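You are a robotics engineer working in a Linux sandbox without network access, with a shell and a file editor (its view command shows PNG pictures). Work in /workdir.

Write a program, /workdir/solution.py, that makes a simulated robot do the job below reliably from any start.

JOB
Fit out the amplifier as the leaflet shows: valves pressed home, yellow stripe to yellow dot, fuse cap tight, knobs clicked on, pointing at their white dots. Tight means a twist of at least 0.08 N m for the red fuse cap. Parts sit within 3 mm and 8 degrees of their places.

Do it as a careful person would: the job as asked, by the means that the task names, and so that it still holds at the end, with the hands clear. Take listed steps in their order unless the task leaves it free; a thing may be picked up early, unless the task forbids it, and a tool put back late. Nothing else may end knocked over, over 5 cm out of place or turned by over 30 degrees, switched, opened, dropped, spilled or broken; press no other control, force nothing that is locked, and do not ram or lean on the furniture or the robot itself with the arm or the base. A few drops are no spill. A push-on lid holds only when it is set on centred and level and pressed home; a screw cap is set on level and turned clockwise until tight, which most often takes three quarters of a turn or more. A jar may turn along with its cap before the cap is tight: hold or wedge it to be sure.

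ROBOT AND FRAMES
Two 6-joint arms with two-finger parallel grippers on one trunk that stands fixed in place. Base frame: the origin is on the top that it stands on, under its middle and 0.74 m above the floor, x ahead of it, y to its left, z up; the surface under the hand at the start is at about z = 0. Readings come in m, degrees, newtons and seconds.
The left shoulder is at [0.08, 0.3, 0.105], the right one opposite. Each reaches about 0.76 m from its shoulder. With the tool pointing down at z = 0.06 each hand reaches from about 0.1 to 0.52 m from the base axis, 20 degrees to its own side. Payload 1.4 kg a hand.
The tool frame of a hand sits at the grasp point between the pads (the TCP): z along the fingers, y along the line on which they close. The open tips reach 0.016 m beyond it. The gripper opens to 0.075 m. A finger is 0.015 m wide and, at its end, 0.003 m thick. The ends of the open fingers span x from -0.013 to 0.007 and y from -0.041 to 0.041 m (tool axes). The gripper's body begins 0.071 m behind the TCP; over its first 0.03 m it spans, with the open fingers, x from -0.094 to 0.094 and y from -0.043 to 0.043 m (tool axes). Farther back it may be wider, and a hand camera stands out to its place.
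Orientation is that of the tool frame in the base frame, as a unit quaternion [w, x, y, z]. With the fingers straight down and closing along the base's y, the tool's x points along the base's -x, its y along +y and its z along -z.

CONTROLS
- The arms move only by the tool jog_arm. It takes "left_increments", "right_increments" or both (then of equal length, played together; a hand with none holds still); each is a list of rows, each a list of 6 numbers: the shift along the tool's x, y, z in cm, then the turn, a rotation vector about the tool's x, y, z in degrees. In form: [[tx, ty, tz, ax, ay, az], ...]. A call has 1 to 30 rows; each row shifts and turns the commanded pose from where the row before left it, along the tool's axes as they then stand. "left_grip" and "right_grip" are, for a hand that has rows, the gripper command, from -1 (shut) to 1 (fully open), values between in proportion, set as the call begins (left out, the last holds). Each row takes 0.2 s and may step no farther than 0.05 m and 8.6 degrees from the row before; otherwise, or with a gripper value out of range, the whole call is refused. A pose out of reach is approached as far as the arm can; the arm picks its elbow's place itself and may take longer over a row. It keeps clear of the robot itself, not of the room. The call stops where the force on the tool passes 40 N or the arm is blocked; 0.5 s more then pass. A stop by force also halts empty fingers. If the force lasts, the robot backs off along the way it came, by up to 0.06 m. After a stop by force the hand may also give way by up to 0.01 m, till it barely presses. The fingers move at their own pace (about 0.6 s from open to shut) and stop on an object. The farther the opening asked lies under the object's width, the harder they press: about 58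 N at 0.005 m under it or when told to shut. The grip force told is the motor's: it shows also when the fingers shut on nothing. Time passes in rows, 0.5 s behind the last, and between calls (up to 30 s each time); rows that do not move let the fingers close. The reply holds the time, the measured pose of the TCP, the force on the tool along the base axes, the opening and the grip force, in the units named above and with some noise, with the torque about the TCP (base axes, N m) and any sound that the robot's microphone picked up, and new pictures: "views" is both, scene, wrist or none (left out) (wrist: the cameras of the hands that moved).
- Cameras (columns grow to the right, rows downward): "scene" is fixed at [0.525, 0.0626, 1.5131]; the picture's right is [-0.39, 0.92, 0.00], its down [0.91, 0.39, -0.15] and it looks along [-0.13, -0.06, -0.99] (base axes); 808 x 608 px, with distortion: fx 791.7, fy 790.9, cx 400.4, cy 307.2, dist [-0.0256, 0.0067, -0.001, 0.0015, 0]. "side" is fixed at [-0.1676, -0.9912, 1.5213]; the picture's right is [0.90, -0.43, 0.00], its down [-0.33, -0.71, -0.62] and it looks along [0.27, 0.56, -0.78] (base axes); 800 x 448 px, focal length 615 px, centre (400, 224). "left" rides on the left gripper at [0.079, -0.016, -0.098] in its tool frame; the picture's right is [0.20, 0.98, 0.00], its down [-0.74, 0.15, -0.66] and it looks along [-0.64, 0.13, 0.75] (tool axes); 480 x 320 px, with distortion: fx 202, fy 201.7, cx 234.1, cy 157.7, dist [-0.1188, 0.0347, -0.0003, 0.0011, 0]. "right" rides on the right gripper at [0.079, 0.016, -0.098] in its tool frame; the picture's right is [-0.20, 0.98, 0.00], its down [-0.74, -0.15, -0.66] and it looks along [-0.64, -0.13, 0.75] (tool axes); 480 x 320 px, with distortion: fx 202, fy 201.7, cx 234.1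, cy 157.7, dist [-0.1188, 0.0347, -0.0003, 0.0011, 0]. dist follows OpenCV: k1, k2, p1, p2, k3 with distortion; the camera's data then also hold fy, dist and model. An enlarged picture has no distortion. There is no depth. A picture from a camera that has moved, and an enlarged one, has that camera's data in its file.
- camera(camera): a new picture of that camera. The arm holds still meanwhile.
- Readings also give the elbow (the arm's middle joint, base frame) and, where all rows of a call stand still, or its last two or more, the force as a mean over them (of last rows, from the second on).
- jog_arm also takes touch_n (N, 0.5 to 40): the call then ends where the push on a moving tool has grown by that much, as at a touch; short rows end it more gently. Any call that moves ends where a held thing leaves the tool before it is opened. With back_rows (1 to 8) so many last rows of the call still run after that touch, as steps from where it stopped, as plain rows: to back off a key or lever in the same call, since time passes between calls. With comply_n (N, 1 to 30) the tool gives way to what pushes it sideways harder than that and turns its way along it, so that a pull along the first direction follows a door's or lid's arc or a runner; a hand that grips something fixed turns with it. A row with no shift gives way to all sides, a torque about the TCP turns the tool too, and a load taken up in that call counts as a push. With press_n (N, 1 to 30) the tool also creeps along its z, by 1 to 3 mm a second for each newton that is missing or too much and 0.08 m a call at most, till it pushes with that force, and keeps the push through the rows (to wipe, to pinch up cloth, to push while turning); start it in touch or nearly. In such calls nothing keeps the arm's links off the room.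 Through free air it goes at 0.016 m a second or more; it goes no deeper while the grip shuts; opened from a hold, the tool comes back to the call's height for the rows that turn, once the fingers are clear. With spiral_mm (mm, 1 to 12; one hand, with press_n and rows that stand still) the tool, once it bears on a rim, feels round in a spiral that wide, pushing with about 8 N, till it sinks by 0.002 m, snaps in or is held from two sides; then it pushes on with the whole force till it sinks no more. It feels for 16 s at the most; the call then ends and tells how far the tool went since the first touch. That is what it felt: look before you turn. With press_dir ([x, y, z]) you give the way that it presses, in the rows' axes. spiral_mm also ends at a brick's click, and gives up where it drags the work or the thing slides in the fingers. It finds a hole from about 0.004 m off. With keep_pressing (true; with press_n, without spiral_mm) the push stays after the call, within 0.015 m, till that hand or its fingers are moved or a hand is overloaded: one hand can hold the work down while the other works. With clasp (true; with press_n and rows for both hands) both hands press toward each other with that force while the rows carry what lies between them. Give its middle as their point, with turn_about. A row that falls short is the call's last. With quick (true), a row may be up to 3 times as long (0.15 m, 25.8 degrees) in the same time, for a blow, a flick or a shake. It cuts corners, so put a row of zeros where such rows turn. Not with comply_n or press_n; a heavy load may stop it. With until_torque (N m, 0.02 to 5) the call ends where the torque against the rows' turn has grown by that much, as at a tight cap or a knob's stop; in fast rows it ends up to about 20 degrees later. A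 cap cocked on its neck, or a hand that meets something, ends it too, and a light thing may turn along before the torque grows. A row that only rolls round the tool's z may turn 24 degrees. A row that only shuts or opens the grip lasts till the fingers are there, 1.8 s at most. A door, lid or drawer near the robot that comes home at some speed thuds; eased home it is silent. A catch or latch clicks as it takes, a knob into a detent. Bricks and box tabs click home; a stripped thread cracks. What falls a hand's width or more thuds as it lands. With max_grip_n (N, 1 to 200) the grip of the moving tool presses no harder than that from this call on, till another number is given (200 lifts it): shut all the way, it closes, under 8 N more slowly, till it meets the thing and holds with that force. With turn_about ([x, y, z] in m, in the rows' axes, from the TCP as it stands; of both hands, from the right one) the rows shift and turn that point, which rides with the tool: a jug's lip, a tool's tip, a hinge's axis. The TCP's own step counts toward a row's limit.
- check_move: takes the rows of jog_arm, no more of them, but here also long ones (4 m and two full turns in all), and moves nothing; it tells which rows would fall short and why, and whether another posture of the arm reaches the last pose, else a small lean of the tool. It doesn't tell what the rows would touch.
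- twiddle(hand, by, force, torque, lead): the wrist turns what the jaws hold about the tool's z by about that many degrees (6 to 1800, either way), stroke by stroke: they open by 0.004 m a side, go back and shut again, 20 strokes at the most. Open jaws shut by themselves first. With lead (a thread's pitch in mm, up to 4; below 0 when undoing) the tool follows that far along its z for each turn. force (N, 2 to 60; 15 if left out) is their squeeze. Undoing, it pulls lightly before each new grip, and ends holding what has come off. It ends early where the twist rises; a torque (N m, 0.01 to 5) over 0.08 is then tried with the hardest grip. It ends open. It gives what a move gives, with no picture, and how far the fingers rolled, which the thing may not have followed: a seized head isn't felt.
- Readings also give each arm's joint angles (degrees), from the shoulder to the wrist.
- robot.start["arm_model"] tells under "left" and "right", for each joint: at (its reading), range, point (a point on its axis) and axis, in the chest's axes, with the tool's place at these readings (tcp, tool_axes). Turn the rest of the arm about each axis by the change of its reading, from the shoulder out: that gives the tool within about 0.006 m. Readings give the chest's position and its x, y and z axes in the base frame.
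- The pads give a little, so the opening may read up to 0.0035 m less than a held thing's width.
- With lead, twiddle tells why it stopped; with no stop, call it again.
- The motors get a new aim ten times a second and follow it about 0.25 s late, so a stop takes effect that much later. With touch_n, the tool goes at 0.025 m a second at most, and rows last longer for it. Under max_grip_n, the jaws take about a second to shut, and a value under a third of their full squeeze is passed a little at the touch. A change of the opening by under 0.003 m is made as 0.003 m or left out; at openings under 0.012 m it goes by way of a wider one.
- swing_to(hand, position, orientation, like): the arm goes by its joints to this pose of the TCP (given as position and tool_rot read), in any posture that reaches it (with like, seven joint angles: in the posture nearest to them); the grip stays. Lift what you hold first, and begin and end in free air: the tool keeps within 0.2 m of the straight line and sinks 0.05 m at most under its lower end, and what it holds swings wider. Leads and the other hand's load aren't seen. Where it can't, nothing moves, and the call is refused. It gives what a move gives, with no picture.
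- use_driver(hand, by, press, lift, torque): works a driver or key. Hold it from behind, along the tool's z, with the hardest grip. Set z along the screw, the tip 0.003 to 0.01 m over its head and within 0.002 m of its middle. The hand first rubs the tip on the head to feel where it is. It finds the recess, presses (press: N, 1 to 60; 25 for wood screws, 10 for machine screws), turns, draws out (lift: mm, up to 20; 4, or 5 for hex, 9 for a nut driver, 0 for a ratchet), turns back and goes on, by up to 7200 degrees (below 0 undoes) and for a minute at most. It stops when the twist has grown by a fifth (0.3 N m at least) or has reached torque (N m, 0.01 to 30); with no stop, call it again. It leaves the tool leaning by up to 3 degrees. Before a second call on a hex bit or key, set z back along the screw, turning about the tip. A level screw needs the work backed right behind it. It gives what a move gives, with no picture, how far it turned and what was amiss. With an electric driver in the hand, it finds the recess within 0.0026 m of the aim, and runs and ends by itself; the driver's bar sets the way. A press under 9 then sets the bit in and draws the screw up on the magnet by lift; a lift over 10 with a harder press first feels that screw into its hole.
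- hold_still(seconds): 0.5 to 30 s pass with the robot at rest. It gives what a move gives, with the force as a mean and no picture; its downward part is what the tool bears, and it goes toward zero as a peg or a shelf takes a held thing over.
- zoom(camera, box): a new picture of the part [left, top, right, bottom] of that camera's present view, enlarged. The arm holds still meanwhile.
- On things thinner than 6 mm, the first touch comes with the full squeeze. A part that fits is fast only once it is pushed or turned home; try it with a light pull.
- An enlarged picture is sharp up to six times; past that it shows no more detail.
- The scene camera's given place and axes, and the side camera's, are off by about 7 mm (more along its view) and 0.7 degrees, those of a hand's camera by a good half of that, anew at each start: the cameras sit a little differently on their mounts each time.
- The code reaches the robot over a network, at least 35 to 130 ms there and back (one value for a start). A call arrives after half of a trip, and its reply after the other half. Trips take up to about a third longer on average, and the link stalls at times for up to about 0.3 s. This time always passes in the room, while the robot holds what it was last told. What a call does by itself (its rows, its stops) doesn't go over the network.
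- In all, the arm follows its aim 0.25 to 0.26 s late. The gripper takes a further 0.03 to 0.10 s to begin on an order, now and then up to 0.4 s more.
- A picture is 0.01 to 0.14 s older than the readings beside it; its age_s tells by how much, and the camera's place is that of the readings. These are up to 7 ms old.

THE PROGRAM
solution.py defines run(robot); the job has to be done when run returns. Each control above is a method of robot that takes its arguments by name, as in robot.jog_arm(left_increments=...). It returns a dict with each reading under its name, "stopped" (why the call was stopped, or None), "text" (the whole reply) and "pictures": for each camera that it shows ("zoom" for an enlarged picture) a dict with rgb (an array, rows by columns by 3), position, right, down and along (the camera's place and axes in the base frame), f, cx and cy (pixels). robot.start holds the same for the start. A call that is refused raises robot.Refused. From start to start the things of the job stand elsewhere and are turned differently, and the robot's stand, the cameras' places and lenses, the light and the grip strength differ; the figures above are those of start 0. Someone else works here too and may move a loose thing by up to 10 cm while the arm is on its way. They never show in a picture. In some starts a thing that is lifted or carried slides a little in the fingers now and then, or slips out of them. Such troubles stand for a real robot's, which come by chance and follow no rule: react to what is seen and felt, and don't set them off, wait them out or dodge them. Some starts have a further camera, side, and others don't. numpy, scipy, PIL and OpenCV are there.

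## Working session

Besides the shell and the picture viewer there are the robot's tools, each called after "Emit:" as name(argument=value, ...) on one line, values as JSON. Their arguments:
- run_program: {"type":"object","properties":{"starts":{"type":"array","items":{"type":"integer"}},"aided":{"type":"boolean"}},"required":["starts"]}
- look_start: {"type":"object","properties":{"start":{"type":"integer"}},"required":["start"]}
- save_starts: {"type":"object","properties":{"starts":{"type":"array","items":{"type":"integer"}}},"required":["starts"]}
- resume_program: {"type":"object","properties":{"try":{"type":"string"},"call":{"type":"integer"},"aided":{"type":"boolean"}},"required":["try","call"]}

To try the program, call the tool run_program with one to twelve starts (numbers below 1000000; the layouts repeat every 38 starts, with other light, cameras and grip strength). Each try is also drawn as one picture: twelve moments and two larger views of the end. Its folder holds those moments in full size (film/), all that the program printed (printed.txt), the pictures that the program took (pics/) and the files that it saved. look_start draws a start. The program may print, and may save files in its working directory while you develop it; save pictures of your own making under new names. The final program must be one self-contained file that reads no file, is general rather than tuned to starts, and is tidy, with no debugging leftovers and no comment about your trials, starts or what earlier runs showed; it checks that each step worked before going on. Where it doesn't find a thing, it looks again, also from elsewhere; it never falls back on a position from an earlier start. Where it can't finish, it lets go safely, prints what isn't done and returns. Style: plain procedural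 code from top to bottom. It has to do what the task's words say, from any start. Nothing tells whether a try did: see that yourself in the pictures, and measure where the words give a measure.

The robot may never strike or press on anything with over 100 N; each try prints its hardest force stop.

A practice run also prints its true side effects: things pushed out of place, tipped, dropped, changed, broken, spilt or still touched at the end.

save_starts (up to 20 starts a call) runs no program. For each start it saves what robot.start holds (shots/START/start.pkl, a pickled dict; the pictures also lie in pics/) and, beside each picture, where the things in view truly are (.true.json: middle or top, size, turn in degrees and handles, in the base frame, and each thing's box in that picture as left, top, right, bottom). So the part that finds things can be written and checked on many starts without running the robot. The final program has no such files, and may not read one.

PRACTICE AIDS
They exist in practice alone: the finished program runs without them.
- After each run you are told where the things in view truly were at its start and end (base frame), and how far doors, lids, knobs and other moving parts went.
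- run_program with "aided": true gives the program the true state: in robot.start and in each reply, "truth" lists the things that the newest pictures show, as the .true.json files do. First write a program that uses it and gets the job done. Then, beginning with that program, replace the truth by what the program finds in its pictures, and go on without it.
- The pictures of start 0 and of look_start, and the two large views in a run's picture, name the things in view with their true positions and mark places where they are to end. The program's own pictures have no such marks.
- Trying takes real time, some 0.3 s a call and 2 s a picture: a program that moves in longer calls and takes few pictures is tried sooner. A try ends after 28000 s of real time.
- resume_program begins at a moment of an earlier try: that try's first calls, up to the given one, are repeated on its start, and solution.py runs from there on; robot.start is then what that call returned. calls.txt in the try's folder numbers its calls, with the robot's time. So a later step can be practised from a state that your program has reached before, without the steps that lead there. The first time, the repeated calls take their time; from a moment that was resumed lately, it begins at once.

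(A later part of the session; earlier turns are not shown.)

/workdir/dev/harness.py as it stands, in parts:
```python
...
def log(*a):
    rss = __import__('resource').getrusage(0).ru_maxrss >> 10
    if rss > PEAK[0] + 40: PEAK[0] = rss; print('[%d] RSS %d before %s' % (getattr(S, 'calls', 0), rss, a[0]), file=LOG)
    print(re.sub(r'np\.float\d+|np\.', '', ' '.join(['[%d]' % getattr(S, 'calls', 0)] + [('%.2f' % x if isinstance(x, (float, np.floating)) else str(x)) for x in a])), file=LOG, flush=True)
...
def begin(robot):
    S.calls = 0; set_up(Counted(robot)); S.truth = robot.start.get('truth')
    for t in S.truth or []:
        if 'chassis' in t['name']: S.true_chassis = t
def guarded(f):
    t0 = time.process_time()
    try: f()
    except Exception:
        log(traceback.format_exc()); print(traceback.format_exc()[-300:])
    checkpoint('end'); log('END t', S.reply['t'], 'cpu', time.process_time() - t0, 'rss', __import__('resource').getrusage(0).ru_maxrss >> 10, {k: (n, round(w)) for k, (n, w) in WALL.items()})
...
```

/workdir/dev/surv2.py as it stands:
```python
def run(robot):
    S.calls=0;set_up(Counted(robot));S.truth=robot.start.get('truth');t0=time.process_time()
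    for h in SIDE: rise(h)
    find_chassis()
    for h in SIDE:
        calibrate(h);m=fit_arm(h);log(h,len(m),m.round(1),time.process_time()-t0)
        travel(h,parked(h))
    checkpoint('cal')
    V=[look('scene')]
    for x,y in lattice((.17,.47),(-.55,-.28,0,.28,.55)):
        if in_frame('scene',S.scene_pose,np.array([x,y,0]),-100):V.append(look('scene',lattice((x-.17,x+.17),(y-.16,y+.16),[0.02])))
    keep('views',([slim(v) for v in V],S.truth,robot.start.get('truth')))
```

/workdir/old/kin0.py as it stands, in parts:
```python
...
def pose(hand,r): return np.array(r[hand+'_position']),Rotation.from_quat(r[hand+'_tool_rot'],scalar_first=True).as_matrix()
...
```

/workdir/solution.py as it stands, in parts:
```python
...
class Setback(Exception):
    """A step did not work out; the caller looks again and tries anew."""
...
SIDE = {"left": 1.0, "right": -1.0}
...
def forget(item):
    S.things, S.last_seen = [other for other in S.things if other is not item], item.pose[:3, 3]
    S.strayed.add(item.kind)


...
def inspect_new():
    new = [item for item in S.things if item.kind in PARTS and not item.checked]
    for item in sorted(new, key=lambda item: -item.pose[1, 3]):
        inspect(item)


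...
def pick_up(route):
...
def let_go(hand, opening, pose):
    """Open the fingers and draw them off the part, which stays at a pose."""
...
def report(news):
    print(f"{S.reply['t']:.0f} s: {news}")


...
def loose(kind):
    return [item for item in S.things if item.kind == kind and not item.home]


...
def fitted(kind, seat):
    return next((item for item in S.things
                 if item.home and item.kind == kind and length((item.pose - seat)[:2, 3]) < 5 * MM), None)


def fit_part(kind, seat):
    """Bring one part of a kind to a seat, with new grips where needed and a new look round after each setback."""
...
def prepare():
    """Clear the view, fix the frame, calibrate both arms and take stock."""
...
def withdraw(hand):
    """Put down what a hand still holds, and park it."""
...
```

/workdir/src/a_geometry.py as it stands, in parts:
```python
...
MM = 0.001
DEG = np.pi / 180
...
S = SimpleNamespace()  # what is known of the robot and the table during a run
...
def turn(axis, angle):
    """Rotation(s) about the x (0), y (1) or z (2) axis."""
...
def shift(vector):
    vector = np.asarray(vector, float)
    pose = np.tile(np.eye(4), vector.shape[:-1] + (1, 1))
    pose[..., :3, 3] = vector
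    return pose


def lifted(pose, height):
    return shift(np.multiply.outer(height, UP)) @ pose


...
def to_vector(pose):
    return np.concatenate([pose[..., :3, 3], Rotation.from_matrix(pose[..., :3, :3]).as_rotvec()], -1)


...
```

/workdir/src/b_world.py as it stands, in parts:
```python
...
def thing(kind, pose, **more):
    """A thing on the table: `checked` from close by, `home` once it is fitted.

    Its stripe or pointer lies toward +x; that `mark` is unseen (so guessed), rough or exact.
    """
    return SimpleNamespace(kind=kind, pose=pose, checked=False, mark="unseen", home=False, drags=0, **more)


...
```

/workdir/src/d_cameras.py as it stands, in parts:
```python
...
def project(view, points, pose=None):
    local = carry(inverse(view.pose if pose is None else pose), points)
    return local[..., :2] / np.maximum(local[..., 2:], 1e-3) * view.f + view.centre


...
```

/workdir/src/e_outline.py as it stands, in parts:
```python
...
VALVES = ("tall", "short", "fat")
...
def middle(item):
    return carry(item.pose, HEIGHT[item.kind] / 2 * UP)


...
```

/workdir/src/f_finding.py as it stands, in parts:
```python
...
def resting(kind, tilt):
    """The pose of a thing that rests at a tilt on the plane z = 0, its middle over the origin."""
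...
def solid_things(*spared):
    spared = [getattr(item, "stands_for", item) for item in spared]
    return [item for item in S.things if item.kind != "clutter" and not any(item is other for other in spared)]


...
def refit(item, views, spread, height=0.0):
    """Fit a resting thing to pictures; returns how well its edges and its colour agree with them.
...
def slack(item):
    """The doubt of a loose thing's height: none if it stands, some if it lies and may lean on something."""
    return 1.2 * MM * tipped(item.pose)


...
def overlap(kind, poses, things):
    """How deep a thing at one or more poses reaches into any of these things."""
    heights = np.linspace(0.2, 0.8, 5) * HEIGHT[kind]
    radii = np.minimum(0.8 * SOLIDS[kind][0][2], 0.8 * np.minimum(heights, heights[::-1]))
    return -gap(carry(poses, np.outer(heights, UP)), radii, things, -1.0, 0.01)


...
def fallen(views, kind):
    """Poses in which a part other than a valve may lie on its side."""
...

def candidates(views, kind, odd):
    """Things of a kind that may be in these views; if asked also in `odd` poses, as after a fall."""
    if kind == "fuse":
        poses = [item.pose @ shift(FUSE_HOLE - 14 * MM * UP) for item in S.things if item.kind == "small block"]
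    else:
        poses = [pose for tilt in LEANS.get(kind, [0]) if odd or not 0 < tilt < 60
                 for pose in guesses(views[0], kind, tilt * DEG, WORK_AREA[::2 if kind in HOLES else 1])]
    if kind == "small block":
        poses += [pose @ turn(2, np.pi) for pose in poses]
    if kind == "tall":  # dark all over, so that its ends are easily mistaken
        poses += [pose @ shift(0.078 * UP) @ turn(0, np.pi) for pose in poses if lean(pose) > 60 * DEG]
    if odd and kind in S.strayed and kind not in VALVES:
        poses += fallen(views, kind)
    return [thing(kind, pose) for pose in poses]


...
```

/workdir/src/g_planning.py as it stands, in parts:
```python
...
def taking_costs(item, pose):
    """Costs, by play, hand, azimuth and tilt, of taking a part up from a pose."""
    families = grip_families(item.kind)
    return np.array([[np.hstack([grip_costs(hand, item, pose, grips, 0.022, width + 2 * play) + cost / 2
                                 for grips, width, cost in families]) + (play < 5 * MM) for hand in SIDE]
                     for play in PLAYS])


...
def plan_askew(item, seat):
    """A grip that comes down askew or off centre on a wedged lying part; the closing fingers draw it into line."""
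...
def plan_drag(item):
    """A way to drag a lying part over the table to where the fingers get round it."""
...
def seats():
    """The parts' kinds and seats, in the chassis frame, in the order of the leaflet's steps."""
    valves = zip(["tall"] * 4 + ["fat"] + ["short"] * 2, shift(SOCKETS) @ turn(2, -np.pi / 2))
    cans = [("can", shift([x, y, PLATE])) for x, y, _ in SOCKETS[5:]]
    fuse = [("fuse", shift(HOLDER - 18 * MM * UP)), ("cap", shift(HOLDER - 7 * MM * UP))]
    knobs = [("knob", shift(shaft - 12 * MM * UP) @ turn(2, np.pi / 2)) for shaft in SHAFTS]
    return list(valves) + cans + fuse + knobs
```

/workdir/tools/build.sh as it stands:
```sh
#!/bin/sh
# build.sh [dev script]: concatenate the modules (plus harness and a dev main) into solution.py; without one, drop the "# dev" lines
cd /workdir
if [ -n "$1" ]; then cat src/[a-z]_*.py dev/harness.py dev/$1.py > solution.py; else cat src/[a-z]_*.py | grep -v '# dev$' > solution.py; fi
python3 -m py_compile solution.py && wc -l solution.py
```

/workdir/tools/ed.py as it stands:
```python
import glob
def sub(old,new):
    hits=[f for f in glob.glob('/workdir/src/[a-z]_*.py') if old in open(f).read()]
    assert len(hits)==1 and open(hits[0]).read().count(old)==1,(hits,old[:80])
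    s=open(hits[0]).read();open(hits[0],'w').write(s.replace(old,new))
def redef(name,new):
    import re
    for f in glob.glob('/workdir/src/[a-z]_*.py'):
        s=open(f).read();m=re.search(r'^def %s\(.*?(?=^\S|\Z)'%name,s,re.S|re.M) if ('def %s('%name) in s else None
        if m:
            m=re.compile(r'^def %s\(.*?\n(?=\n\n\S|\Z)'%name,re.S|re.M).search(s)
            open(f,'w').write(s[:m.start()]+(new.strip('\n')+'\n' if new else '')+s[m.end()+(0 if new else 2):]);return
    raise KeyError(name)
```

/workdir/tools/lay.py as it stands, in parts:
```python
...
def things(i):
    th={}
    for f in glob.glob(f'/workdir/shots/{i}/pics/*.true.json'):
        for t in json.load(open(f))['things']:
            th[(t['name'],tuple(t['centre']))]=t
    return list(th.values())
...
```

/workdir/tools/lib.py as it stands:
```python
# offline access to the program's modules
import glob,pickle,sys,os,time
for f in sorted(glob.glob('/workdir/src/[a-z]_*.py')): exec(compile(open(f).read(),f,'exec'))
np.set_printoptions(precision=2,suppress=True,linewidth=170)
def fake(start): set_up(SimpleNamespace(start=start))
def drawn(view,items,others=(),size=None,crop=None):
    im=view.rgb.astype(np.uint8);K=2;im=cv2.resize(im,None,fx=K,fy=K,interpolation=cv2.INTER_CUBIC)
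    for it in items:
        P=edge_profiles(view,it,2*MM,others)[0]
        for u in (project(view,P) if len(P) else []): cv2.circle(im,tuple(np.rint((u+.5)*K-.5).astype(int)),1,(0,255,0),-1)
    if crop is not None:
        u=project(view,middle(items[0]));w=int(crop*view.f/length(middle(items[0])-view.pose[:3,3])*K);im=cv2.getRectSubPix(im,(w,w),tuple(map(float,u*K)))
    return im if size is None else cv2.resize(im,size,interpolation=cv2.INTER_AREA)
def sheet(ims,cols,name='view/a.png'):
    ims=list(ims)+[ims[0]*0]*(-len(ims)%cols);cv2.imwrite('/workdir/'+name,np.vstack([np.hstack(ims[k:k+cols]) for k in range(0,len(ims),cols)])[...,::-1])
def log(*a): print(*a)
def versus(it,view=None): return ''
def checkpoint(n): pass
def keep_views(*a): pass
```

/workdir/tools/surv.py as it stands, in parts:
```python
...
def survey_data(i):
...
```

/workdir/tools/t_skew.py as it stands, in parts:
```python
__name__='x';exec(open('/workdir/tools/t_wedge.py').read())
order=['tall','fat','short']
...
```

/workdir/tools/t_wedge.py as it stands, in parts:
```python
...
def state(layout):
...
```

```bash
cd /workdir; export OMP_NUM_THREADS=1 OPENBLAS_NUM_THREADS=1
python3 - <<'E'
exec(open('/workdir/tools/ed.py').read())
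sub('''    if odd and kind in S.strayed and kind not in VALVES:
        poses += fallen(views, kind)
''','''    if odd and kind in S.strayed:
        poses += left_in_sockets(kind) if kind in VALVES else fallen(views, kind)
''')
sub('''def candidates(views, kind, odd):
''','''def left_in_sockets(kind):
    """Poses in which a valve may have stayed behind in a socket, short of home."""
    poses = [lifted(S.chassis.pose @ seat, height) for other, seat in seats() if other == kind
             for height in (3 * MM, 8 * MM)]
    return [pose for pose in poses if overlap(kind, pose, solid_things()) < 3 * MM]


def candidates(views, kind, odd):
''')
E
cat tools/surv.py
cat > /tmp/fp.py <<'E'
exec(open('/workdir/tools/lib.py').read());exec(open('/workdir/tools/surv.py').read())
def closer(views,item): return max(views[1:],key=lambda v:-np.abs(project(v,middle(item))/v.size-.5).max())
for i in range(38,50):
    T,z=survey_data(i);out=[]
    for kind in VALVES:
        sc=[]
        for p in left_in_sockets(kind):
            it=thing(kind,p);v=closer(z,it);s=refit(it,[v],3*MM,slack(it));sc.append(s)
        out.append('%s %.2f'%(kind,max(sc)))
    print(i,out)
E
python3 /tmp/fp.py
cat > /tmp/w2.py <<'E'
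__name__='x';exec(open('/workdir/tools/t_wedge.py').read())
order=['tall','fat','short']
def show(tag,it):
    t0=time.time();a=plan_askew(it,np.eye(4));t1=time.time();d=plan_drag(it)
    print(tag,'square %.1f'%taking_costs(it,it.pose).min(),'askew',a and (round(a.cost,1),a.hand,np.round(to_vector(a.skew)*np.repeat([1000,1/DEG],3)).tolist(),round(a.opening*1000)),'drag',d and round(d.cost,1),'t %.1f %.1f'%(t1-t0,time.time()-t1),flush=True)
for layout in (4,5,10,13,18,31,35,37):
    state(layout);base=list(S.things)
    for it in base:
        if it.kind not in order:continue
        k=order.index(it.kind)
        S.things=[t for t in base if t.kind not in order[:k]]+[thing(kind,S.chassis.pose@s) for kind,s in seats() if kind in order[:k+1]]
        if taking_costs(it,it.pose).min()<5:continue
        show(layout,it)
        if layout==37:
            S.things.append(thing('can',shift([.5,.025,0])));show('37+can',it);p0=it.pose
            for x,y,h in ((.531,-.078,-14),(.521,-.08,-10),(.52,-.065,-20),(.5,-.08,-20)):
                it.pose=shift([x,y,0])@turn(2,h*DEG)@resting('short',95*DEG);show((x,y,h),it)
E
python3 /tmp/w2.py
```

```text
# load a survey made after calibration (dev/surv2.py); the truth is moved into the program's frame
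def survey_data(i):
    d=glob.glob(f'/workdir/runs/024_start{i}/views.pkl')[-1][:-9]
    vars(S).update(pickle.load(open(d+'ck_cal.pkl','rb')));V,t1,t0=pickle.load(open(d+'views.pkl','rb'))
    T=[];S.ghosts=[];S.shunned=[];S.clicked=False
    for t in t0+t1:
        if not any(t['name']==u['name'] and length(np.subtract(t['centre'],u['centre']))<.01 for u in T):T.append(dict(t))
    c=[t for t in T if 'chassis' in t['name']][0];F=S.chassis.pose@inverse(shift([*c['centre'][:2],0])@turn(2,c['yaw']*DEG))
    for t in T:t['centre']=carry(F,np.array(t['centre']));t['yaw']+=heading(F)/DEG
    for v in V:v.rgb=v.rgb.astype(np.uint8);v.colours={};v.robot=robot_balls(v)
    return T,V
NAME={'tall':'tall v','fat':'fat v','short':'short v','can':'screen','knob':'knob','cap':'fuse cap','large block':'large','small block':'small','fuse':'cartr'}
def centre(it): return carry(it.pose,[0,0,(HEIGHT[it.kind]-.013*(it.kind in VALVES))/2])

def run_survey(run):
    """scene views of the first survey of a full run"""
    import json,re
    d=f'/workdir/runs/{run}/';c=min(int(re.findall(r'\d+',f)[-1]) for f in glob.glob(d+'ck_*.pkl'))
    vars(S).update(pickle.load(open(d+f'ck_{c}.pkl','rb')));V=[]
    for f in sorted(glob.glob(d+'pics/*_zoom.json'),key=lambda f:int(re.findall(r'\d+',f)[-1]))[8:]:
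        P=json.load(open(f));scene=np.allclose(P['position'],S.lens['scene']['position'],atol=1e-3)
        if V and not scene: break
        if scene and (V or abs(P['f']-S.lens['scene']['f'])<30): P['rgb']=cv2.imread(f[:-4]+'png')[...,::-1];V.append(as_view('scene',P))
    return V
def offline_closer(views,item):
    ok=[v for v in views[1:] if (np.abs(project(v,around(corners(item),8*MM))/v.size-.5)<.5).all()]
    return ok[0] if ok else max(views[1:],key=lambda v:-np.abs(project(v,middle(item))/v.size-.5).max())
38 ['tall 0.26', 'short 0.27', 'fat 0.21']
39 ['tall 0.26', 'short 0.13', 'fat 0.25']
40 ['tall 0.28', 'short 0.30', 'fat 0.21']
41 ['tall 0.30', 'short 0.22', 'fat 0.18']
42 ['tall 0.26', 'short 0.26', 'fat 0.20']
43 ['tall 0.25', 'short 0.27', 'fat 0.24']
44 ['tall 0.30', 'short 0.28', 'fat 0.17']
45 ['tall 0.26', 'short 0.27', 'fat 0.20']
46 ['tall 0.28', 'short 0.27', 'fat 0.27']
47 ['tall 0.26', 'short 0.24', 'fat 0.22']
48 ['tall 0.27', 'short 0.28', 'fat 0.22']
49 ['tall 0.25', 'short 0.27', 'fat 0.19']
4 square inf askew (np.float64(inf), 'left', [24.0, 4.0, 9.0, 6.0, -39.0, 3.0], 65) drag 1.6 t 1.7 3.2
5 square inf askew (np.float64(3.3), 'right', [6.0, -2.0, 2.0, -8.0, -18.0, 2.0], 60) drag 1.6 t 1.8 3.2
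10 square inf askew (np.float64(inf), 'left', [2.0, 16.0, 8.0, 37.0, -10.0, 11.0], 75) drag 8.7 t 2.4 2.6
13 square inf askew (np.float64(5.6), 'right', [-2.0, -0.0, 0.0, -1.0, 10.0, -0.0], 44) drag 5.7 t 3.3 3.0
18 square inf askew (np.float64(inf), 'left', [5.0, -0.0, 5.0, -5.0, -29.0, 4.0], 75) drag 11.1 t 1.0 3.0
31 square inf askew (np.float64(4.0), 'left', [-27.0, 9.0, 8.0, 10.0, 28.0, 4.0], 73) drag 1.2 t 1.2 2.6
35 square inf askew (np.float64(inf), 'left', [5.0, -0.0, 5.0, -5.0, -30.0, 2.0], 75) drag 1.6 t 1.5 3.1
37 square inf askew (np.float64(3.0), 'right', [3.0, 6.0, 1.0, 9.0, -5.0, 1.0], 40) drag 7.8 t 3.5 1.3
37+can square inf askew (np.float64(3.0), 'right', [3.0, 6.0, 1.0, 9.0, -5.0, 1.0], 40) drag 31.1 t 3.6 0.9
(0.531, -0.078, -14) square inf askew (np.float64(3.8), 'right', [-0.0, 9.0, 0.0, 10.0, -0.0, 1.0], 58) drag None t 1.9 0.3
(0.521, -0.08, -10) square inf askew (np.float64(3.1), 'right', [-0.0, -11.0, 1.0, -20.0, 0.0, -2.0], 65) drag 8.2 t 2.1 1.3
(0.52, -0.065, -20) square inf askew (np.float64(2.9), 'right', [-0.0, 11.0, 1.0, 20.0, 0.0, 2.0], 65) drag None t 2.7 0.3
(0.5, -0.08, -20) square inf askew (np.float64(3.7), 'right', [-0.0, -5.0, 1.0, -30.0, 0.0, -3.0], 59) drag 5.5 t 3.8 2.2
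```

```bash
cd /workdir; cat > dev/askew_test.py <<'E'
plain_press, plain_fetch = press_home, fetch
S.left_once = False
def press_home(hand, goal):
    if S.leave and not S.left_once:
        S.left_once = True; item = S.arm[hand].held
        let_go(hand, S.arm[hand].route.width + 8 * MM, goal); forget(item); print('left in socket')
        raise Setback('TEST: left in the socket')
    return plain_press(hand, goal)
def forced(item, seat, least):
    global lattice
    keep = lattice
    lattice = lambda *a: (lambda r: r[np.abs(r[:, 0]) >= least * DEG - 1e-6] if len(a) == 2 and len(a[0]) == 9 else r)(keep(*a))
    try: return plan_askew(item, seat)
    finally: lattice = keep
def fetch(kind, seat):
    inspect_new()
    for item in sorted(loose(kind), key=lambda i: -taking_costs(i, i.pose).min()):
        if abs(item.pose[2, 2]) < .35 and S.force:
            r = forced(item, seat, 0 if taking_costs(item, item.pose).min() > 4.5 else S.force[-1])
            if r and r.cost < 20:
                S.force.pop()
                log('=== FORCED askew', kind, r.hand, r.cost, to_vector(r.skew) * np.repeat([1000, 1 / DEG], 3), (item.pose @ r.skew @ r.grip)[:3, 2], r.opening * 1000, r.width * 1000)
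                return pick_up(r)
    return plain_fetch(kind, seat)
def test():
    prepare()
    wedged = [i for i in S.things if i.kind in VALVES and taking_costs(i, i.pose).min() > 6]
    S.leave = not wedged
    for kind, angle in [(i.kind, 0) for i in wedged[:1]] + [('tall', 30)] + [('fat', 20), ('short', 40)] * (not wedged):
        S.force = [angle]
        seat = next((S.chassis.pose @ s for k, s in seats() if k == kind and not fitted(k, S.chassis.pose @ s)), None)
        fit_part(kind, seat); report('fitted ' + kind)
    for hand in SIDE: withdraw(hand)
def run(robot):
    begin(robot); guarded(test)
E
echo "exec(open('/workdir/dev/askew_test.py').read())" > dev/_x.py; tools/build.sh _x
```

```text
2665 solution.py
```

Emit:
run_program(starts=[265,113,51,43,69,6,14,29], aided=true)

```text
start 265: the program ran to its end; ended at 549 s after 295 calls; force stops 0; side effects: none; picture: runs/050_start265/film.png
truly, at the start (base frame, m): amplifier chassis middle [0.262, -0.063, 0.052], turned -1.0 degrees; screening can middle [0.504, 0.019, 0.04], turned 129.0 degrees; screening can middle [0.383, -0.383, 0.04], turned -120.0 degrees; cartridge fuse middle [0.434, -0.302, 0.02], turned -84.0 degrees; tall valve middle [0.33, 0.236, 0.015], turned -167.0 degrees; tall valve middle [0.474, 0.186, 0.057], turned -73.0 degrees; tall valve middle [0.377, 0.415, 0.015], turned 69.0 degrees; tall valve middle [0.489, 0.361, 0.015], turned 18.0 degrees; fat valve middle [0.594, 0.229, 0.023], turned 36.0 degrees; short valve middle [0.189, 0.132, 0.016], turned 48.0 degrees; short valve middle [0.505, -0.05, 0.016], turned 39.0 degrees; red fuse cap middle [0.27, -0.32, 0.013], turned -98.0 degrees; cream knob middle [0.279, -0.233, 0.009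], turned 177.0 degrees; cream knob middle [0.185, -0.233, 0.009], turned -105.0 degrees; cream knob middle [0.182, -0.313, 0.009], turned -5.0 degrees; small valve block middle [0.43, -0.269, 0.009], turned -84.0 degrees
truly, at the end (base frame, m): amplifier chassis middle [0.262, -0.063, 0.052], turned -1.0 degrees; screening can middle [0.504, 0.019, 0.04], turned 129.0 degrees; screening can middle [0.383, -0.383, 0.04], turned -120.0 degrees; tall valve middle [0.295, 0.327, 0.016], turned -153.0 degrees; tall valve middle [0.137, -0.055, 0.105], turned 0.0 degrees; tall valve middle [0.377, 0.415, 0.015], turned 69.0 degrees; tall valve middle [0.489, 0.361, 0.015], turned 18.0 degrees; fat valve middle [0.594, 0.229, 0.023], turned 36.0 degrees; short valve middle [0.189, 0.132, 0.016], turned 48.0 degrees; short valve middle [0.137, -0.118, 0.089], turned -3.0 degrees; red fuse cap middle [0.27, -0.32, 0.013], turned -98.0 degrees; cream knob middle [0.279, -0.233, 0.009], turned 177.0 degrees; cream knob middle [0.185, -0.233, 0.009], turned -105.0 degrees; cream knob middle [0.182, -0.313, 0.009], turned -5.0 degrees; brass thumb nut middle [0.212, 0.67, 0.008], turned -90.0 degrees
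432 s: fitted short
542 s: fitted tall

start 113: the program ran to its end; ended at 759 s after 449 calls; force stops 0; side effects: none; picture: runs/050_start113/film.png
truly, at the start (base frame, m): amplifier chassis middle [0.262, -0.063, 0.052], turned -1.0 degrees; screening can middle [0.504, 0.019, 0.04], turned 129.0 degrees; screening can middle [0.383, -0.383, 0.04], turned -120.0 degrees; cartridge fuse middle [0.434, -0.302, 0.02], turned -84.0 degrees; tall valve middle [0.33, 0.236, 0.015], turned -167.0 degrees; tall valve middle [0.474, 0.186, 0.057], turned -73.0 degrees; tall valve middle [0.377, 0.415, 0.015], turned 69.0 degrees; tall valve middle [0.489, 0.361, 0.015], turned 18.0 degrees; fat valve middle [0.594, 0.229, 0.023], turned 36.0 degrees; short valve middle [0.189, 0.132, 0.016], turned 48.0 degrees; short valve middle [0.505, -0.05, 0.016], turned 39.0 degrees; red fuse cap middle [0.27, -0.32, 0.013], turned -98.0 degrees; cream knob middle [0.279, -0.233, 0.009], turned 177.0 degrees; cream knob middle [0.185, -0.233, 0.009], turned -105.0 degrees; cream knob middle [0.182, -0.313, 0.009], turned -5.0 degrees; small valve block middle [0.43, -0.269, 0.009], turned -84.0 degrees
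truly, at the end (base frame, m): amplifier chassis middle [0.262, -0.063, 0.052], turned -1.0 degrees; screening can middle [0.504, 0.019, 0.04], turned 129.0 degrees; screening can middle [0.383, -0.383, 0.04], turned -120.0 degrees; tall valve middle [0.258, 0.282, 0.015], turned -154.0 degrees; tall valve middle [0.138, -0.054, 0.105], turned -2.0 degrees; tall valve middle [0.377, 0.415, 0.015], turned 69.0 degrees; tall valve middle [0.489, 0.361, 0.015], turned 18.0 degrees; fat valve middle [0.38, -0.058, 0.111], turned -3.0 degrees; short valve middle [0.189, 0.132, 0.016], turned 48.0 degrees; short valve middle [0.136, -0.118, 0.089], turned -1.0 degrees; red fuse cap middle [0.27, -0.32, 0.013], turned -98.0 degrees; cream knob middle [0.279, -0.233, 0.009], turned 177.0 degrees; cream knob middle [0.185, -0.233, 0.009], turned -105.0 degrees; cream knob middle [0.182, -0.313, 0.009], turned -5.0 degrees; brass thumb nut middle [0.212, 0.67, 0.008], turned -90.0 degrees
left in socket
394 s: TEST: left in the socket; looking again
491 s: fitted tall
620 s: fitted fat
750 s: fitted short

start 51: the program ran to its end; ended at 920 s after 552 calls; force stops 0; side effects: none; picture: runs/050_start51/film.png
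truly, at the start (base frame, m): amplifier chassis middle [0.352, -0.345, 0.052], turned -88.0 degrees; screening can middle [0.121, -0.51, 0.04], turned -93.0 degrees; screening can middle [0.342, -0.689, 0.04], turned 47.0 degrees; cartridge fuse middle [0.434, -0.643, 0.02], turned -95.0 degrees; tall valve middle [0.242, 0.016, 0.015], turned 84.0 degrees; tall valve middle [0.36, -0.131, 0.057], turned -90.0 degrees; tall valve middle [0.372, 0.019, 0.015], turned -41.0 degrees; tall valve middle [0.465, 0.04, 0.015], turned 153.0 degrees; fat valve middle [0.548, -0.104, 0.023], turned 169.0 degrees; short valve middle [0.138, -0.195, 0.016], turned 180.0 degrees; short valve middle [0.383, -0.61, 0.018], turned 175.0 degrees; red fuse cap middle [0.199, -0.634, 0.013], turned 89.0 degrees; cream knob middle [0.28, -0.573, 0.009], turned -63.0 degrees; cream knob middle [0.106, -0.415, 0.009], turned -143.0 degrees; cream knob middle [0.116, -0.593, 0.009], turned -36.0 degrees; black key middle [0.416, 0.293, 0.017], turned -90.0 degrees
truly, at the end (base frame, m): amplifier chassis middle [0.352, -0.345, 0.052], turned -88.0 degrees; screening can middle [0.121, -0.51, 0.04], turned -93.0 degrees; screening can middle [0.342, -0.689, 0.04], turned 47.0 degrees; tall valve middle [0.242, 0.016, 0.015], turned 85.0 degrees; tall valve middle [0.356, -0.221, 0.105], turned -86.0 degrees; tall valve middle [0.124, 0.099, 0.016], turned 131.0 degrees; tall valve middle [0.465, 0.04, 0.016], turned 153.0 degrees; fat valve middle [0.363, -0.463, 0.111], turned -90.0 degrees; short valve middle [0.138, -0.195, 0.016], turned 179.0 degrees; short valve middle [0.291, -0.223, 0.089], turned -86.0 degrees; red fuse cap middle [0.199, -0.634, 0.013], turned 89.0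 degrees; cream knob middle [0.28, -0.573, 0.009], turned -63.0 degrees; cream knob middle [0.106, -0.415, 0.009], turned -143.0 degrees; cream knob middle [0.116, -0.593, 0.009], turned -36.0 degrees; key stop rail middle [0.21, 0.49, 0.007], turned -90.0 degrees; brass thumb nut middle [0.212, 0.32, 0.008], turned -90.0 degrees
left in socket
391 s: TEST: left in the socket; looking again
478 s: fitted tall
710 s: fitted fat
733 s: the left arm stopped: row 2 (row 2: the arm would meet the robot's body; short by 0.009 m and 0.0 degrees); looking again
913 s: fitted short

start 43: the program ran to its end; ended at 420 s after 246 calls; force stops 0; side effects: none; picture: runs/050_start43/film.png
truly, at the start (base frame, m): amplifier chassis middle [0.385, 0.14, 0.052], turned -90.0 degrees; screening can middle [0.196, 0.129, 0.04], turned 9.0 degrees; screening can middle [0.277, -0.238, 0.04], turned 83.0 degrees; cartridge fuse middle [0.408, -0.201, 0.02], turned -70.0 degrees; tall valve middle [0.184, 0.526, 0.015], turned -177.0 degrees; tall valve middle [0.349, 0.361, 0.057], turned -87.0 degrees; tall valve middle [0.449, 0.537, 0.015], turned 60.0 degrees; tall valve middle [0.569, 0.297, 0.015], turned 156.0 degrees; fat valve middle [0.419, 0.364, 0.062], turned -87.0 degrees; short valve middle [0.279, 0.358, 0.041], turned -87.0 degrees; short valve middle [0.426, -0.117, 0.016], turned 59.0 degrees; red fuse cap middle [0.24, -0.133, 0.013], turned -145.0 degrees; cream knob middle [0.202, -0.001, 0.009], turned -88.0 degrees; cream knob middle [0.156, -0.067, 0.009], turned -7.0 degrees; cream knob middle [0.102, -0.035, 0.009], turned -111.0 degrees; large valve block middle [0.348, 0.394, 0.009], turned -87.0 degrees
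truly, at the end (base frame, m): amplifier chassis middle [0.385, 0.14, 0.052], turned -90.0 degrees; screening can middle [0.196, 0.129, 0.04], turned 9.0 degrees; screening can middle [0.277, -0.238, 0.04], turned 83.0 degrees; tall valve middle [0.184, 0.526, 0.015], turned -177.0 degrees; tall valve middle [0.391, 0.264, 0.105], turned -90.0 degrees; tall valve middle [0.449, 0.537, 0.015], turned 60.0 degrees; tall valve middle [0.089, 0.503, 0.015], turned -3.0 degrees; fat valve middle [0.419, 0.364, 0.062], turned -87.0 degrees; short valve middle [0.328, 0.264, 0.089], turned -90.0 degrees; short valve middle [0.315, -0.171, 0.016], turned 39.0 degrees; red fuse cap middle [0.24, -0.133, 0.013], turned -145.0 degrees; cream knob middle [0.202, -0.001, 0.009], turned -88.0 degrees; cream knob middle [0.156, -0.067, 0.009], turned -7.0 degrees; cream knob middle [0.102, -0.035, 0.009], turned -111.0 degrees
304 s: fitted short
415 s: fitted tall

start 69: the program ran to its end; ended at 521 s after 292 calls; force stops 0; side effects: none; picture: runs/050_start69/film.png
truly, at the start (base frame, m): amplifier chassis middle [0.279, 0.035, 0.052], turned 178.0 degrees; screening can middle [0.115, -0.195, 0.04], turned 36.0 degrees; screening can middle [0.352, -0.344, 0.04], turned 163.0 degrees; tall valve middle [0.249, 0.39, 0.015], turned 36.0 degrees; tall valve middle [0.43, 0.224, 0.057], turned -96.0 degrees; tall valve middle [0.437, 0.29, 0.057], turned -96.0 degrees; tall valve middle [0.383, 0.373, 0.015], turned 70.0 degrees; fat valve middle [0.558, 0.248, 0.021], turned -51.0 degrees; short valve middle [0.361, 0.231, 0.041], turned -96.0 degrees; short valve middle [0.419, -0.182, 0.041], turned -65.0 degrees; red fuse cap middle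 [0.175, -0.252, 0.013], turned -24.0 degrees; cream knob middle [0.286, -0.191, 0.009], turned -105.0 degrees; cream knob middle [0.145, -0.122, 0.009], turned -18.0 degrees; cream knob middle [0.204, -0.126, 0.009], turned -92.0 degrees; large valve block middle [0.434, 0.257, 0.009], turned -96.0 degrees; small valve block middle [0.431, -0.207, 0.009], turned -65.0 degrees
truly, at the end (base frame, m): amplifier chassis middle [0.279, 0.035, 0.052], turned 178.0 degrees; screening can middle [0.115, -0.195, 0.04], turned 36.0 degrees; screening can middle [0.352, -0.344, 0.04], turned 163.0 degrees; cartridge fuse middle [0.445, -0.237, 0.02], turned -65.0 degrees; tall valve middle [0.249, 0.39, 0.015], turned 36.0 degrees; tall valve middle [0.403, 0.025, 0.105], turned 179.0 degrees; tall valve middle [0.437, 0.29, 0.057], turned -96.0 degrees; tall valve middle [0.361, 0.408, 0.016], turned 165.0 degrees; fat valve middle [0.161, 0.03, 0.111], turned 177.0 degrees; short valve middle [0.361, 0.231, 0.041], turned -96.0 degrees; short valve middle [0.419, -0.182, 0.041], turned -65.0 degrees; red fuse cap middle [0.175, -0.252, 0.013], turned -24.0 degrees; cream knob middle [0.286, -0.191, 0.009], turned -105.0 degrees; cream knob middle [0.145, -0.122, 0.009], turned -18.0 degrees; cream knob middle [0.204, -0.126, 0.009], turned -92.0 degrees; brass thumb nut middle [0.212, 0.72, 0.008], turned -90.0 degrees
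389 s: fitted fat
514 s: fitted tall

start 6: the program ran to its end; ended at 799 s after 437 calls; force stops 0; side effects: none; picture: runs/050_start6/film.png
truly, at the start (base frame, m): amplifier chassis middle [0.385, -0.06, 0.052], turned -90.0 degrees; screening can middle [0.403, -0.465, 0.04], turned -57.0 degrees; screening can middle [0.162, -0.136, 0.04], turned -124.0 degrees; cartridge fuse middle [0.408, -0.375, 0.02], turned -67.0 degrees; tall valve middle [0.229, 0.31, 0.015], turned 74.0 degrees; tall valve middle [0.295, 0.158, 0.057], turned -84.0 degrees; tall valve middle [0.44, 0.335, 0.015], turned -168.0 degrees; tall valve middle [0.463, 0.248, 0.015], turned 88.0 degrees; fat valve middle [0.629, 0.087, 0.023], turned 19.0 degrees; short valve middle [0.225, 0.15, 0.041], turned -84.0 degrees; short valve middle [0.482, -0.292, 0.016], turned -41.0 degrees; red fuse cap middle [0.312, -0.43, 0.013], turned -45.0 degrees; cream knob middle [0.222, -0.189, 0.009], turned -96.0 degrees; cream knob middle [0.296, -0.295, 0.009], turned -152.0 degrees; cream knob middle [0.162, -0.292, 0.009], turned 138.0 degrees; small valve block middle [0.395, -0.345, 0.009], turned -67.0 degrees
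truly, at the end (base frame, m): amplifier chassis middle [0.385, -0.06, 0.052], turned -90.0 degrees; screening can middle [0.403, -0.465, 0.04], turned -57.0 degrees; screening can middle [0.162, -0.136, 0.04], turned -124.0 degrees; tall valve middle [0.341, 0.331, 0.016], turned -153.0 degrees; tall valve middle [0.392, 0.064, 0.105], turned -90.0 degrees; tall valve middle [0.44, 0.335, 0.015], turned -168.0 degrees; tall valve middle [0.463, 0.248, 0.015], turned 88.0 degrees; fat valve middle [0.393, -0.178, 0.111], turned -91.0 degrees; short valve middle [0.328, 0.064, 0.089], turned -90.0 degrees; short valve middle [0.106, 0.116, 0.016], turned -57.0 degrees; red fuse cap middle [0.312, -0.43, 0.013], turned -45.0 degrees; cream knob middle [0.222, -0.189, 0.009], turned -96.0 degrees; cream knob middle [0.296, -0.295, 0.009], turned -152.0 degrees; cream knob middle [0.162, -0.292, 0.009], turned 138.0 degrees; brass thumb nut middle [0.212, 0.62, 0.008], turned -90.0 degrees; key stop rail middle [0.21, 0.79, 0.007], turned -90.0 degrees
left in socket
368 s: TEST: left in the socket; looking again
461 s: fitted tall
538 s: the fat valve is not where it was; looking again
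667 s: fitted fat
793 s: fitted short

start 14: the program ran to its end; ended at 1160 s after 608 calls; force stops 0; side effects: none; picture: runs/050_start14/film.png
truly, at the start (base frame, m): amplifier chassis middle [0.38, -0.056, 0.052], turned -87.0 degrees; screening can middle [0.492, -0.286, 0.04], turned -20.0 degrees; screening can middle [0.288, -0.417, 0.04], turned 62.0 degrees; cartridge fuse middle [0.42, -0.368, 0.02], turned -86.0 degrees; tall valve middle [0.298, 0.338, 0.015], turned 126.0 degrees; tall valve middle [0.36, 0.169, 0.057], turned -90.0 degrees; tall valve middle [0.36, 0.235, 0.057], turned -90.0 degrees; tall valve middle [0.483, 0.313, 0.015], turned -94.0 degrees; fat valve middle [0.586, 0.119, 0.023], turned 150.0 degrees; short valve middle [0.29, 0.169, 0.041], turned -90.0 degrees; short valve middle [0.415, -0.309, 0.041], turned -86.0 degrees; red fuse cap middle [0.346, -0.332, 0.013], turned -59.0 degrees; cream knob middle [0.137, -0.236, 0.009], turned -160.0 degrees; cream knob middle [0.215, -0.185, 0.009], turned -49.0 degrees; cream knob middle [0.211, -0.323, 0.009], turned 9.0 degrees; small valve block middle [0.417, -0.335, 0.009], turned -86.0 degrees
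truly, at the end (base frame, m): amplifier chassis middle [0.38, -0.056, 0.052], turned -87.0 degrees; screening can middle [0.492, -0.286, 0.04], turned -20.0 degrees; screening can middle [0.288, -0.417, 0.04], turned 62.0 degrees; cartridge fuse middle [0.42, -0.368, 0.02], turned -86.0 degrees; tall valve middle [0.384, 0.011, 0.105], turned -87.0 degrees; tall valve middle [0.361, 0.169, 0.057], turned -92.0 degrees; tall valve middle [0.415, 0.243, 0.034], turned -82.0 degrees; tall valve middle [0.38, 0.068, 0.105], turned -88.0 degrees; fat valve middle [0.586, 0.119, 0.023], turned 150.0 degrees; short valve middle [0.29, 0.169, 0.041], turned -90.0 degrees; short valve middle [0.415, -0.309, 0.041], turned -86.0 degrees; red fuse cap middle [0.346, -0.332, 0.013], turned -59.0 degrees; cream knob middle [0.137, -0.236, 0.009], turned -160.0 degrees; cream knob middle [0.215, -0.185, 0.009], turned -49.0 degrees; cream knob middle [0.211, -0.323, 0.009], turned 9.0 degrees; brass thumb nut middle [0.212, 0.62, 0.008], turned -90.0 degrees
978 s: fitted tall
1153 s: fitted tall

start 29: the program ran to its end; ended at 2859 s after 1604 calls; force stops 0; side effects: none; picture: runs/050_start29/film.png
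truly, at the start (base frame, m): amplifier chassis middle [0.395, 0.045, 0.052], turned -85.0 degrees; screening can middle [0.209, -0.334, 0.04], turned -78.0 degrees; screening can middle [0.489, -0.213, 0.04], turned 11.0 degrees; cartridge fuse middle [0.414, -0.258, 0.02], turned -96.0 degrees; tall valve middle [0.29, 0.335, 0.057], turned -90.0 degrees; tall valve middle [0.36, 0.269, 0.057], turned -90.0 degrees; tall valve middle [0.36, 0.335, 0.057], turned -90.0 degrees; tall valve middle [0.351, 0.404, 0.015], turned 74.0 degrees; fat valve middle [0.625, 0.207, 0.023], turned 42.0 degrees; short valve middle [0.29, 0.269, 0.041], turned -90.0 degrees; short valve middle [0.342, -0.147, 0.016], turned -58.0 degrees; red fuse cap middle [0.207, -0.25, 0.013], turned -127.0 degrees; cream knob middle [0.231, -0.12, 0.009], turned -34.0 degrees; cream knob middle [0.072, -0.044, 0.009], turned 137.0 degrees; cream knob middle [0.205, -0.197, 0.009], turned 134.0 degrees; large valve block middle [0.36, 0.302, 0.009], turned -90.0 degrees
truly, at the end (base frame, m): amplifier chassis middle [0.395, 0.045, 0.052], turned -85.0 degrees; screening can middle [0.209, -0.334, 0.04], turned -78.0 degrees; screening can middle [0.489, -0.213, 0.04], turned 11.0 degrees; cartridge fuse middle [0.414, -0.258, 0.02], turned -96.0 degrees; tall valve middle [0.392, 0.169, 0.105], turned -86.0 degrees; tall valve middle [0.36, 0.269, 0.057], turned -90.0 degrees; tall valve middle [0.364, 0.109, 0.067], turned 25.0 degrees; tall valve middle [0.17, 0.097, 0.016], turned 145.0 degrees; fat valve middle [0.414, -0.072, 0.111], turned -85.0 degrees; short valve middle [0.328, 0.163, 0.089], turned -84.0 degrees; short valve middle [0.342, -0.147, 0.016], turned -57.0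 degrees; red fuse cap middle [0.207, -0.25, 0.013], turned -127.0 degrees; cream knob middle [0.231, -0.12, 0.009], turned -34.0 degrees; cream knob middle [0.072, -0.044, 0.009], turned 137.0 degrees; cream knob middle [0.205, -0.197, 0.009], turned 134.0 degrees; brass thumb nut middle [0.212, 0.72, 0.008], turned -90.0 degrees
1367 s: the tall valve does not go down; looking again
left in socket
2276 s: TEST: left in the socket; looking again
2393 s: the tall valve does not snap home; looking again
2446 s: fitted tall
2618 s: fitted fat
2683 s: the short valve does not snap home; looking again
2768 s: the short valve does not snap home; looking again
2849 s: fitted short
```

```bash
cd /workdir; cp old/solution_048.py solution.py
for s in 265 113 51 43 69 6; do echo "-- $s"; grep -A3 -E "askew" runs/050_start$s/log.txt | grep -E "askew|hold|shut" | cut -c1-200; done
```

```text
-- 265
[136] === FORCED askew short right 2.38 [-4.5 -7.7  0.2 -8.6  5.  -0.8] [ 0.2  0.1 -1. ] 58.08 32.00
[149] hold 0.60 0.53 apart 0  moved [-3.7 -0.7  0.1] [ 0.1  4.3 -0.4] w 31.3 | err [ 2.2 -0.6 -1.6] lean 98/96
[236] === FORCED askew tall left 3.29 [ 29.5  14.7   8.8  13.4 -26.8  -0.1] [-0.1  0.  -1. ] 55.50 29.00
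[247] hold 0.36 0.54 apart 10 SLID moved [ 9.4 -0.5  0.7] [-0.   0.2 -0.3] w 27.3 | err [ 0.3 -0.   0.6] lean 91/92
-- 113
[143] === FORCED askew tall left 3.61 [ 29.9  13.8   8.8  12.4 -27.3   0.8] [ 0.1 -0.  -1. ] 55.50 29.00
[158] hold 0.36 0.55 apart 1 SLID moved [ 6.  -2.2  4.3] [-0.1 -1.3 -2.2] w 27.7 | err [ 1.8  1.9 -1.7] lean 90/92
[270] === FORCED askew fat left 2.72 [-18.1   7.6   3.4   7.2  18.5  -2.7] [ 0.1 -0.5 -0.8] 63.29 44.00
[291] hold 0.62 0.50 apart 0  moved [-0.6  4.9  2.1] [-1.7 -1.9  3.3] w 42.3 | err [-0.1  1.4  2.5] lean 97/98
[352] === FORCED askew short right 2.69 [  3.7   0.2   0.7   0.7 -19.8   2.5] [ 0.2  0.  -1. ] 50.52 32.00
[366] hold 0.48 0.41 apart 0  moved [-1.6 -0.   0.4] [-0.4 -1.1 -1.3] w 35.3 | err [-0.6 -4.1  0.2] lean 96/96
-- 51
[170] === FORCED askew tall left 2.75 [  2.7   4.8   1.5  26.  -15.    0.9] [ 0.2  0.1 -1. ] 58.96 32.00
[184] hold 0.28 0.00 apart 0  moved [ 1.1  1.8 -0.1] [-0.8  0.6 -1. ] w 35.7 | err [-10.3   8.7  -0.2] lean 90/92
[285] === FORCED askew fat right 1.22 [ 15.2  12.5   3.4  12.3 -15.6   2.4] [ 0.1  0.4 -0.9] 63.29 44.00
[303] hold 0.26 0.00 apart 0  moved [-1.7 -0.9 -0.7] [-0.1  1.4 -0.4] w 44.7 | err [-2.3  5.  -0.7] lean 99/98
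[424] === FORCED askew short left 6.12 [ 24.3   1.3   8.9   1.2 -39.9   2.6] [-0.  -0.4 -0.9] 65.37 28.00
-- 43
[117] === FORCED askew short right 4.44 [ -1.    0.5   2.3  -4.6 -19.3   2.3] [-0.1  0.1 -1. ] 74.26 28.00
[129] hold 0.66 0.51 apart 0  moved [ 4.1 -0.5  0.7] [ 0.1 -2.2 -0.2] w 25.0 | err [-1.7 -0.   0.8] lean 94/96
[181] === FORCED askew tall left 2.75 [-5.4  0.8  1.5  3.9 29.7 -1.2] [ 0.1 -0.4 -0.9] 58.96 32.00
[194] hold 0.41 0.41 apart 0  moved [-1.  -1.2  0.4] [ 0.3 -0.  -0.5] w 35.9 | err [-12.2  -2.8  -1.5] lean 91/92
-- 69
[140] === FORCED askew fat left 4.45 [-27.6   8.3   7.7   9.5  28.2   3.5] [ 0.1 -0.8 -0.6] 72.82 44.00
[160] hold 0.46 0.00 apart 0  moved [-1.2 -5.  -0.6] [ 2.9 -1.2  1.5] w 44.2 | err [1.1 1.2 0.4] lean 85/84
[217] === FORCED askew tall left 2.78 [  5.5  -0.7   1.5  -4.1 -29.7   1.1] [ 0.3 -0.3 -0.9] 58.96 32.00
[230] hold 0.39 0.47 apart 9 SLID moved [-8.5 -0.6  0.3] [ 0.  18.7 -0.3] w 35.6 | err [ -1.6 -10.7  -8.5] lean 111/92
-- 6
[134] === FORCED askew tall left 3.48 [ 23.3  23.4   7.   21.2 -21.3   0.7] [-0.1 -0.1 -1. ] 69.50 29.00
[149] hold 0.64 0.48 apart 0  moved [-0.3 -0.3  0.6] [ 0.2 -0.7  0.1] w 27.2 | err [-1.1  0.1 -1.2] lean 90/91
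[250] === FORCED askew fat left 1.50 [-10.3 -16.9   3.5 -17.2  10.   -2.1] [ 0.5 -0.6 -0.6] 63.29 44.00
[270] hold 0.44 0.00 apart 0  moved [ 0.5  2.  -0.3] [ 1.2 -0.2  0.8] w 42.4 | err [-4.8  2.8  2.4] lean 98/100
[368] === FORCED askew short right 4.84 [  1.7   6.9   2.6  38.5 -10.3   2.8] [ 0.3  0.4 -0.9] 70.59 32.00
[381] hold 0.36 0.00 apart 0  moved [ 0.5  0.1 -0.3] [-0.1  0.  -0.3] w 36.0 | err [-3.6  4.7 -0.2] lean 95/95
```

```bash
cd /workdir; for s in 14 29; do echo "-- $s"; grep -E "===|SETBACK|\] put |seated|LOST|!!|RSS|calib|resid" runs/050_start$s/log.txt | cut -c1-150 | head -60; done
```

```text
-- 14
[84] RSS 253 before scan
[432] === FORCED askew tall left 0.98 [0. 0. 0. 0. 0. 0.] [ 0.2  0.  -1. ] 36.00 29.00
[443] put tall [117.3  20.6  19.1] lean 92 tilt 78
[455] === leg tall left cost 4.1 at [13.8  6.6  1.6] lean 92 exact tilt 45 h 38 open 43 t 862
[470] put tall [287.1 227.2  18. ] lean 0 tilt 44
[482] === leg tall left cost 0.3 at [28.2 22.6  6.3] lean 0 exact tilt 10 h 38 open 43 t 912
[496] put tall [380.1  61.8  66. ] lean 0 tilt 10
[523] seated 0.57 [0.6 0.2 1.6 0.5 0.3 0. ] False | err [-1.3 -0.8  1.5] lean 1/0 spin 2
[523] === FORCED askew tall left 2.75 [-5.4 -0.8  1.5 -4.9 29.6 -0.9] [-0. -0. -1.] 58.96 32.00
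[533] put tall [117.3  20.6  19.1] lean 92 tilt 88
[544] === leg tall left cost 5.0 at [15.2  5.1  1.6] lean 91 exact tilt 67 h 52 open 43 t 1036
[559] put tall [287.1 227.2  18. ] lean 0 tilt 68
[571] === leg tall left cost 0.5 at [28.6 23.   6.3] lean 0 exact tilt 20 h 52 open 43 t 1090
[585] put tall [383.4   3.9  66. ] lean 0 tilt 19
[607] seated 0.70 [ 0.1  0.6 -0.3  0.2  0.6 -0. ] False | err [-1.9 -1.3 -0.3] lean 1/1 spin 0
-- 29
[85] RSS 243 before scan
[642] === FORCED askew tall left 2.79 [  5.5   0.6   1.5   2.7 -29.9   1.1] [ 0.1 -0.2 -1. ] 58.96 32.00
[659] put tall [117.3   0.6  19.1] lean 92 tilt 103
[662] put tall [117.3   0.6  19.1] lean 92 tilt 46
[673] SETBACK the tall valve does not go down 
[1157] put tall [157.3  60.6  19.1] lean 92 tilt 46
[1177] === leg tall left cost 0.1 at [36.3 32.   6.5] lean 6 exact tilt 10 h 38 open 43 t 2219
[1199] put tall [394.7 154.9  66. ] lean 0 tilt 9
[1219] SETBACK TEST: left in the socket 
[1240] === leg tall left cost 0.1 at [29.7 32.2  6.3] lean 0 exact tilt 10 h 38 open 43 t 2302
[1254] put tall [394.7 154.9  66. ] lean 0 tilt 10
[1291] SETBACK the tall valve does not snap home 
[1302] put tall [394.7 154.9  66. ] lean 0 tilt 9
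[1327] seated 0.59 [ 0.1 -0.2  0.2 -0.5 -0.6 -0. ] False | err [-1.5  0.   0.2] lean 1/1 spin 1
[1327] === FORCED askew fat left 1.30 [ 19.    4.9   3.4   4.5 -19.3   2.9] [ 0.6 -0.5 -0.6] 63.29 44.00
[1353] put fat [174.7   3.7  32.2] lean 98 tilt 145
[1370] === leg fat right cost 4.6 at [20.1 -3.6  2.2] lean 97 rough tilt 56 h 57 open 58 t 2517
[1383] put fat [ 416.4 -213.4   18. ] lean 0 tilt 55
[1397] === leg fat right cost 0.4 at [ 41.5 -21.6   6.9] lean 0 exact tilt 20 h 56 open 58 t 2560
[1417] put fat [411.7 -86.5  66. ] lean 0 tilt 19
[1443] seated 0.57 [-0.3  0.5  0.7 -0.3  0.5  0. ] False | err [-2.8  0.4  0.2] lean 1/1 spin -0
[1443] === leg short left cost 0.1 at [29.5 25.5  4.7] lean 0 exact tilt 0 h 38 open 42 t 2618
[1458] put short [330.9 150.4  66. ] lean 0 tilt 0
[1484] SETBACK the short valve does not snap home 
[1495] put short [295.6 257.   18. ] lean 0 tilt 0
[1506] === leg short left cost 0.1 at [29.6 25.8  4.7] lean 0 exact tilt 10 h 38 open 42 t 2709
[1520] put short [330.9 150.4  66. ] lean 0 tilt 10
[1543] SETBACK the short valve does not snap home 
[1553] put short [297.4 323.1  18. ] lean 0 tilt 10
[1566] === leg short left cost 0.4 at [29.7 32.3  4.7] lean 0 exact tilt 10 h 38 open 42 t 2797
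[1581] put short [330.9 150.4  66. ] lean 0 tilt 10
[1602] seated 0.51 [-0.  -0.2  0.5 -0.2 -0.6  0. ] False | err [-1.3  0.7  0. ] lean 1/1 spin -1
```

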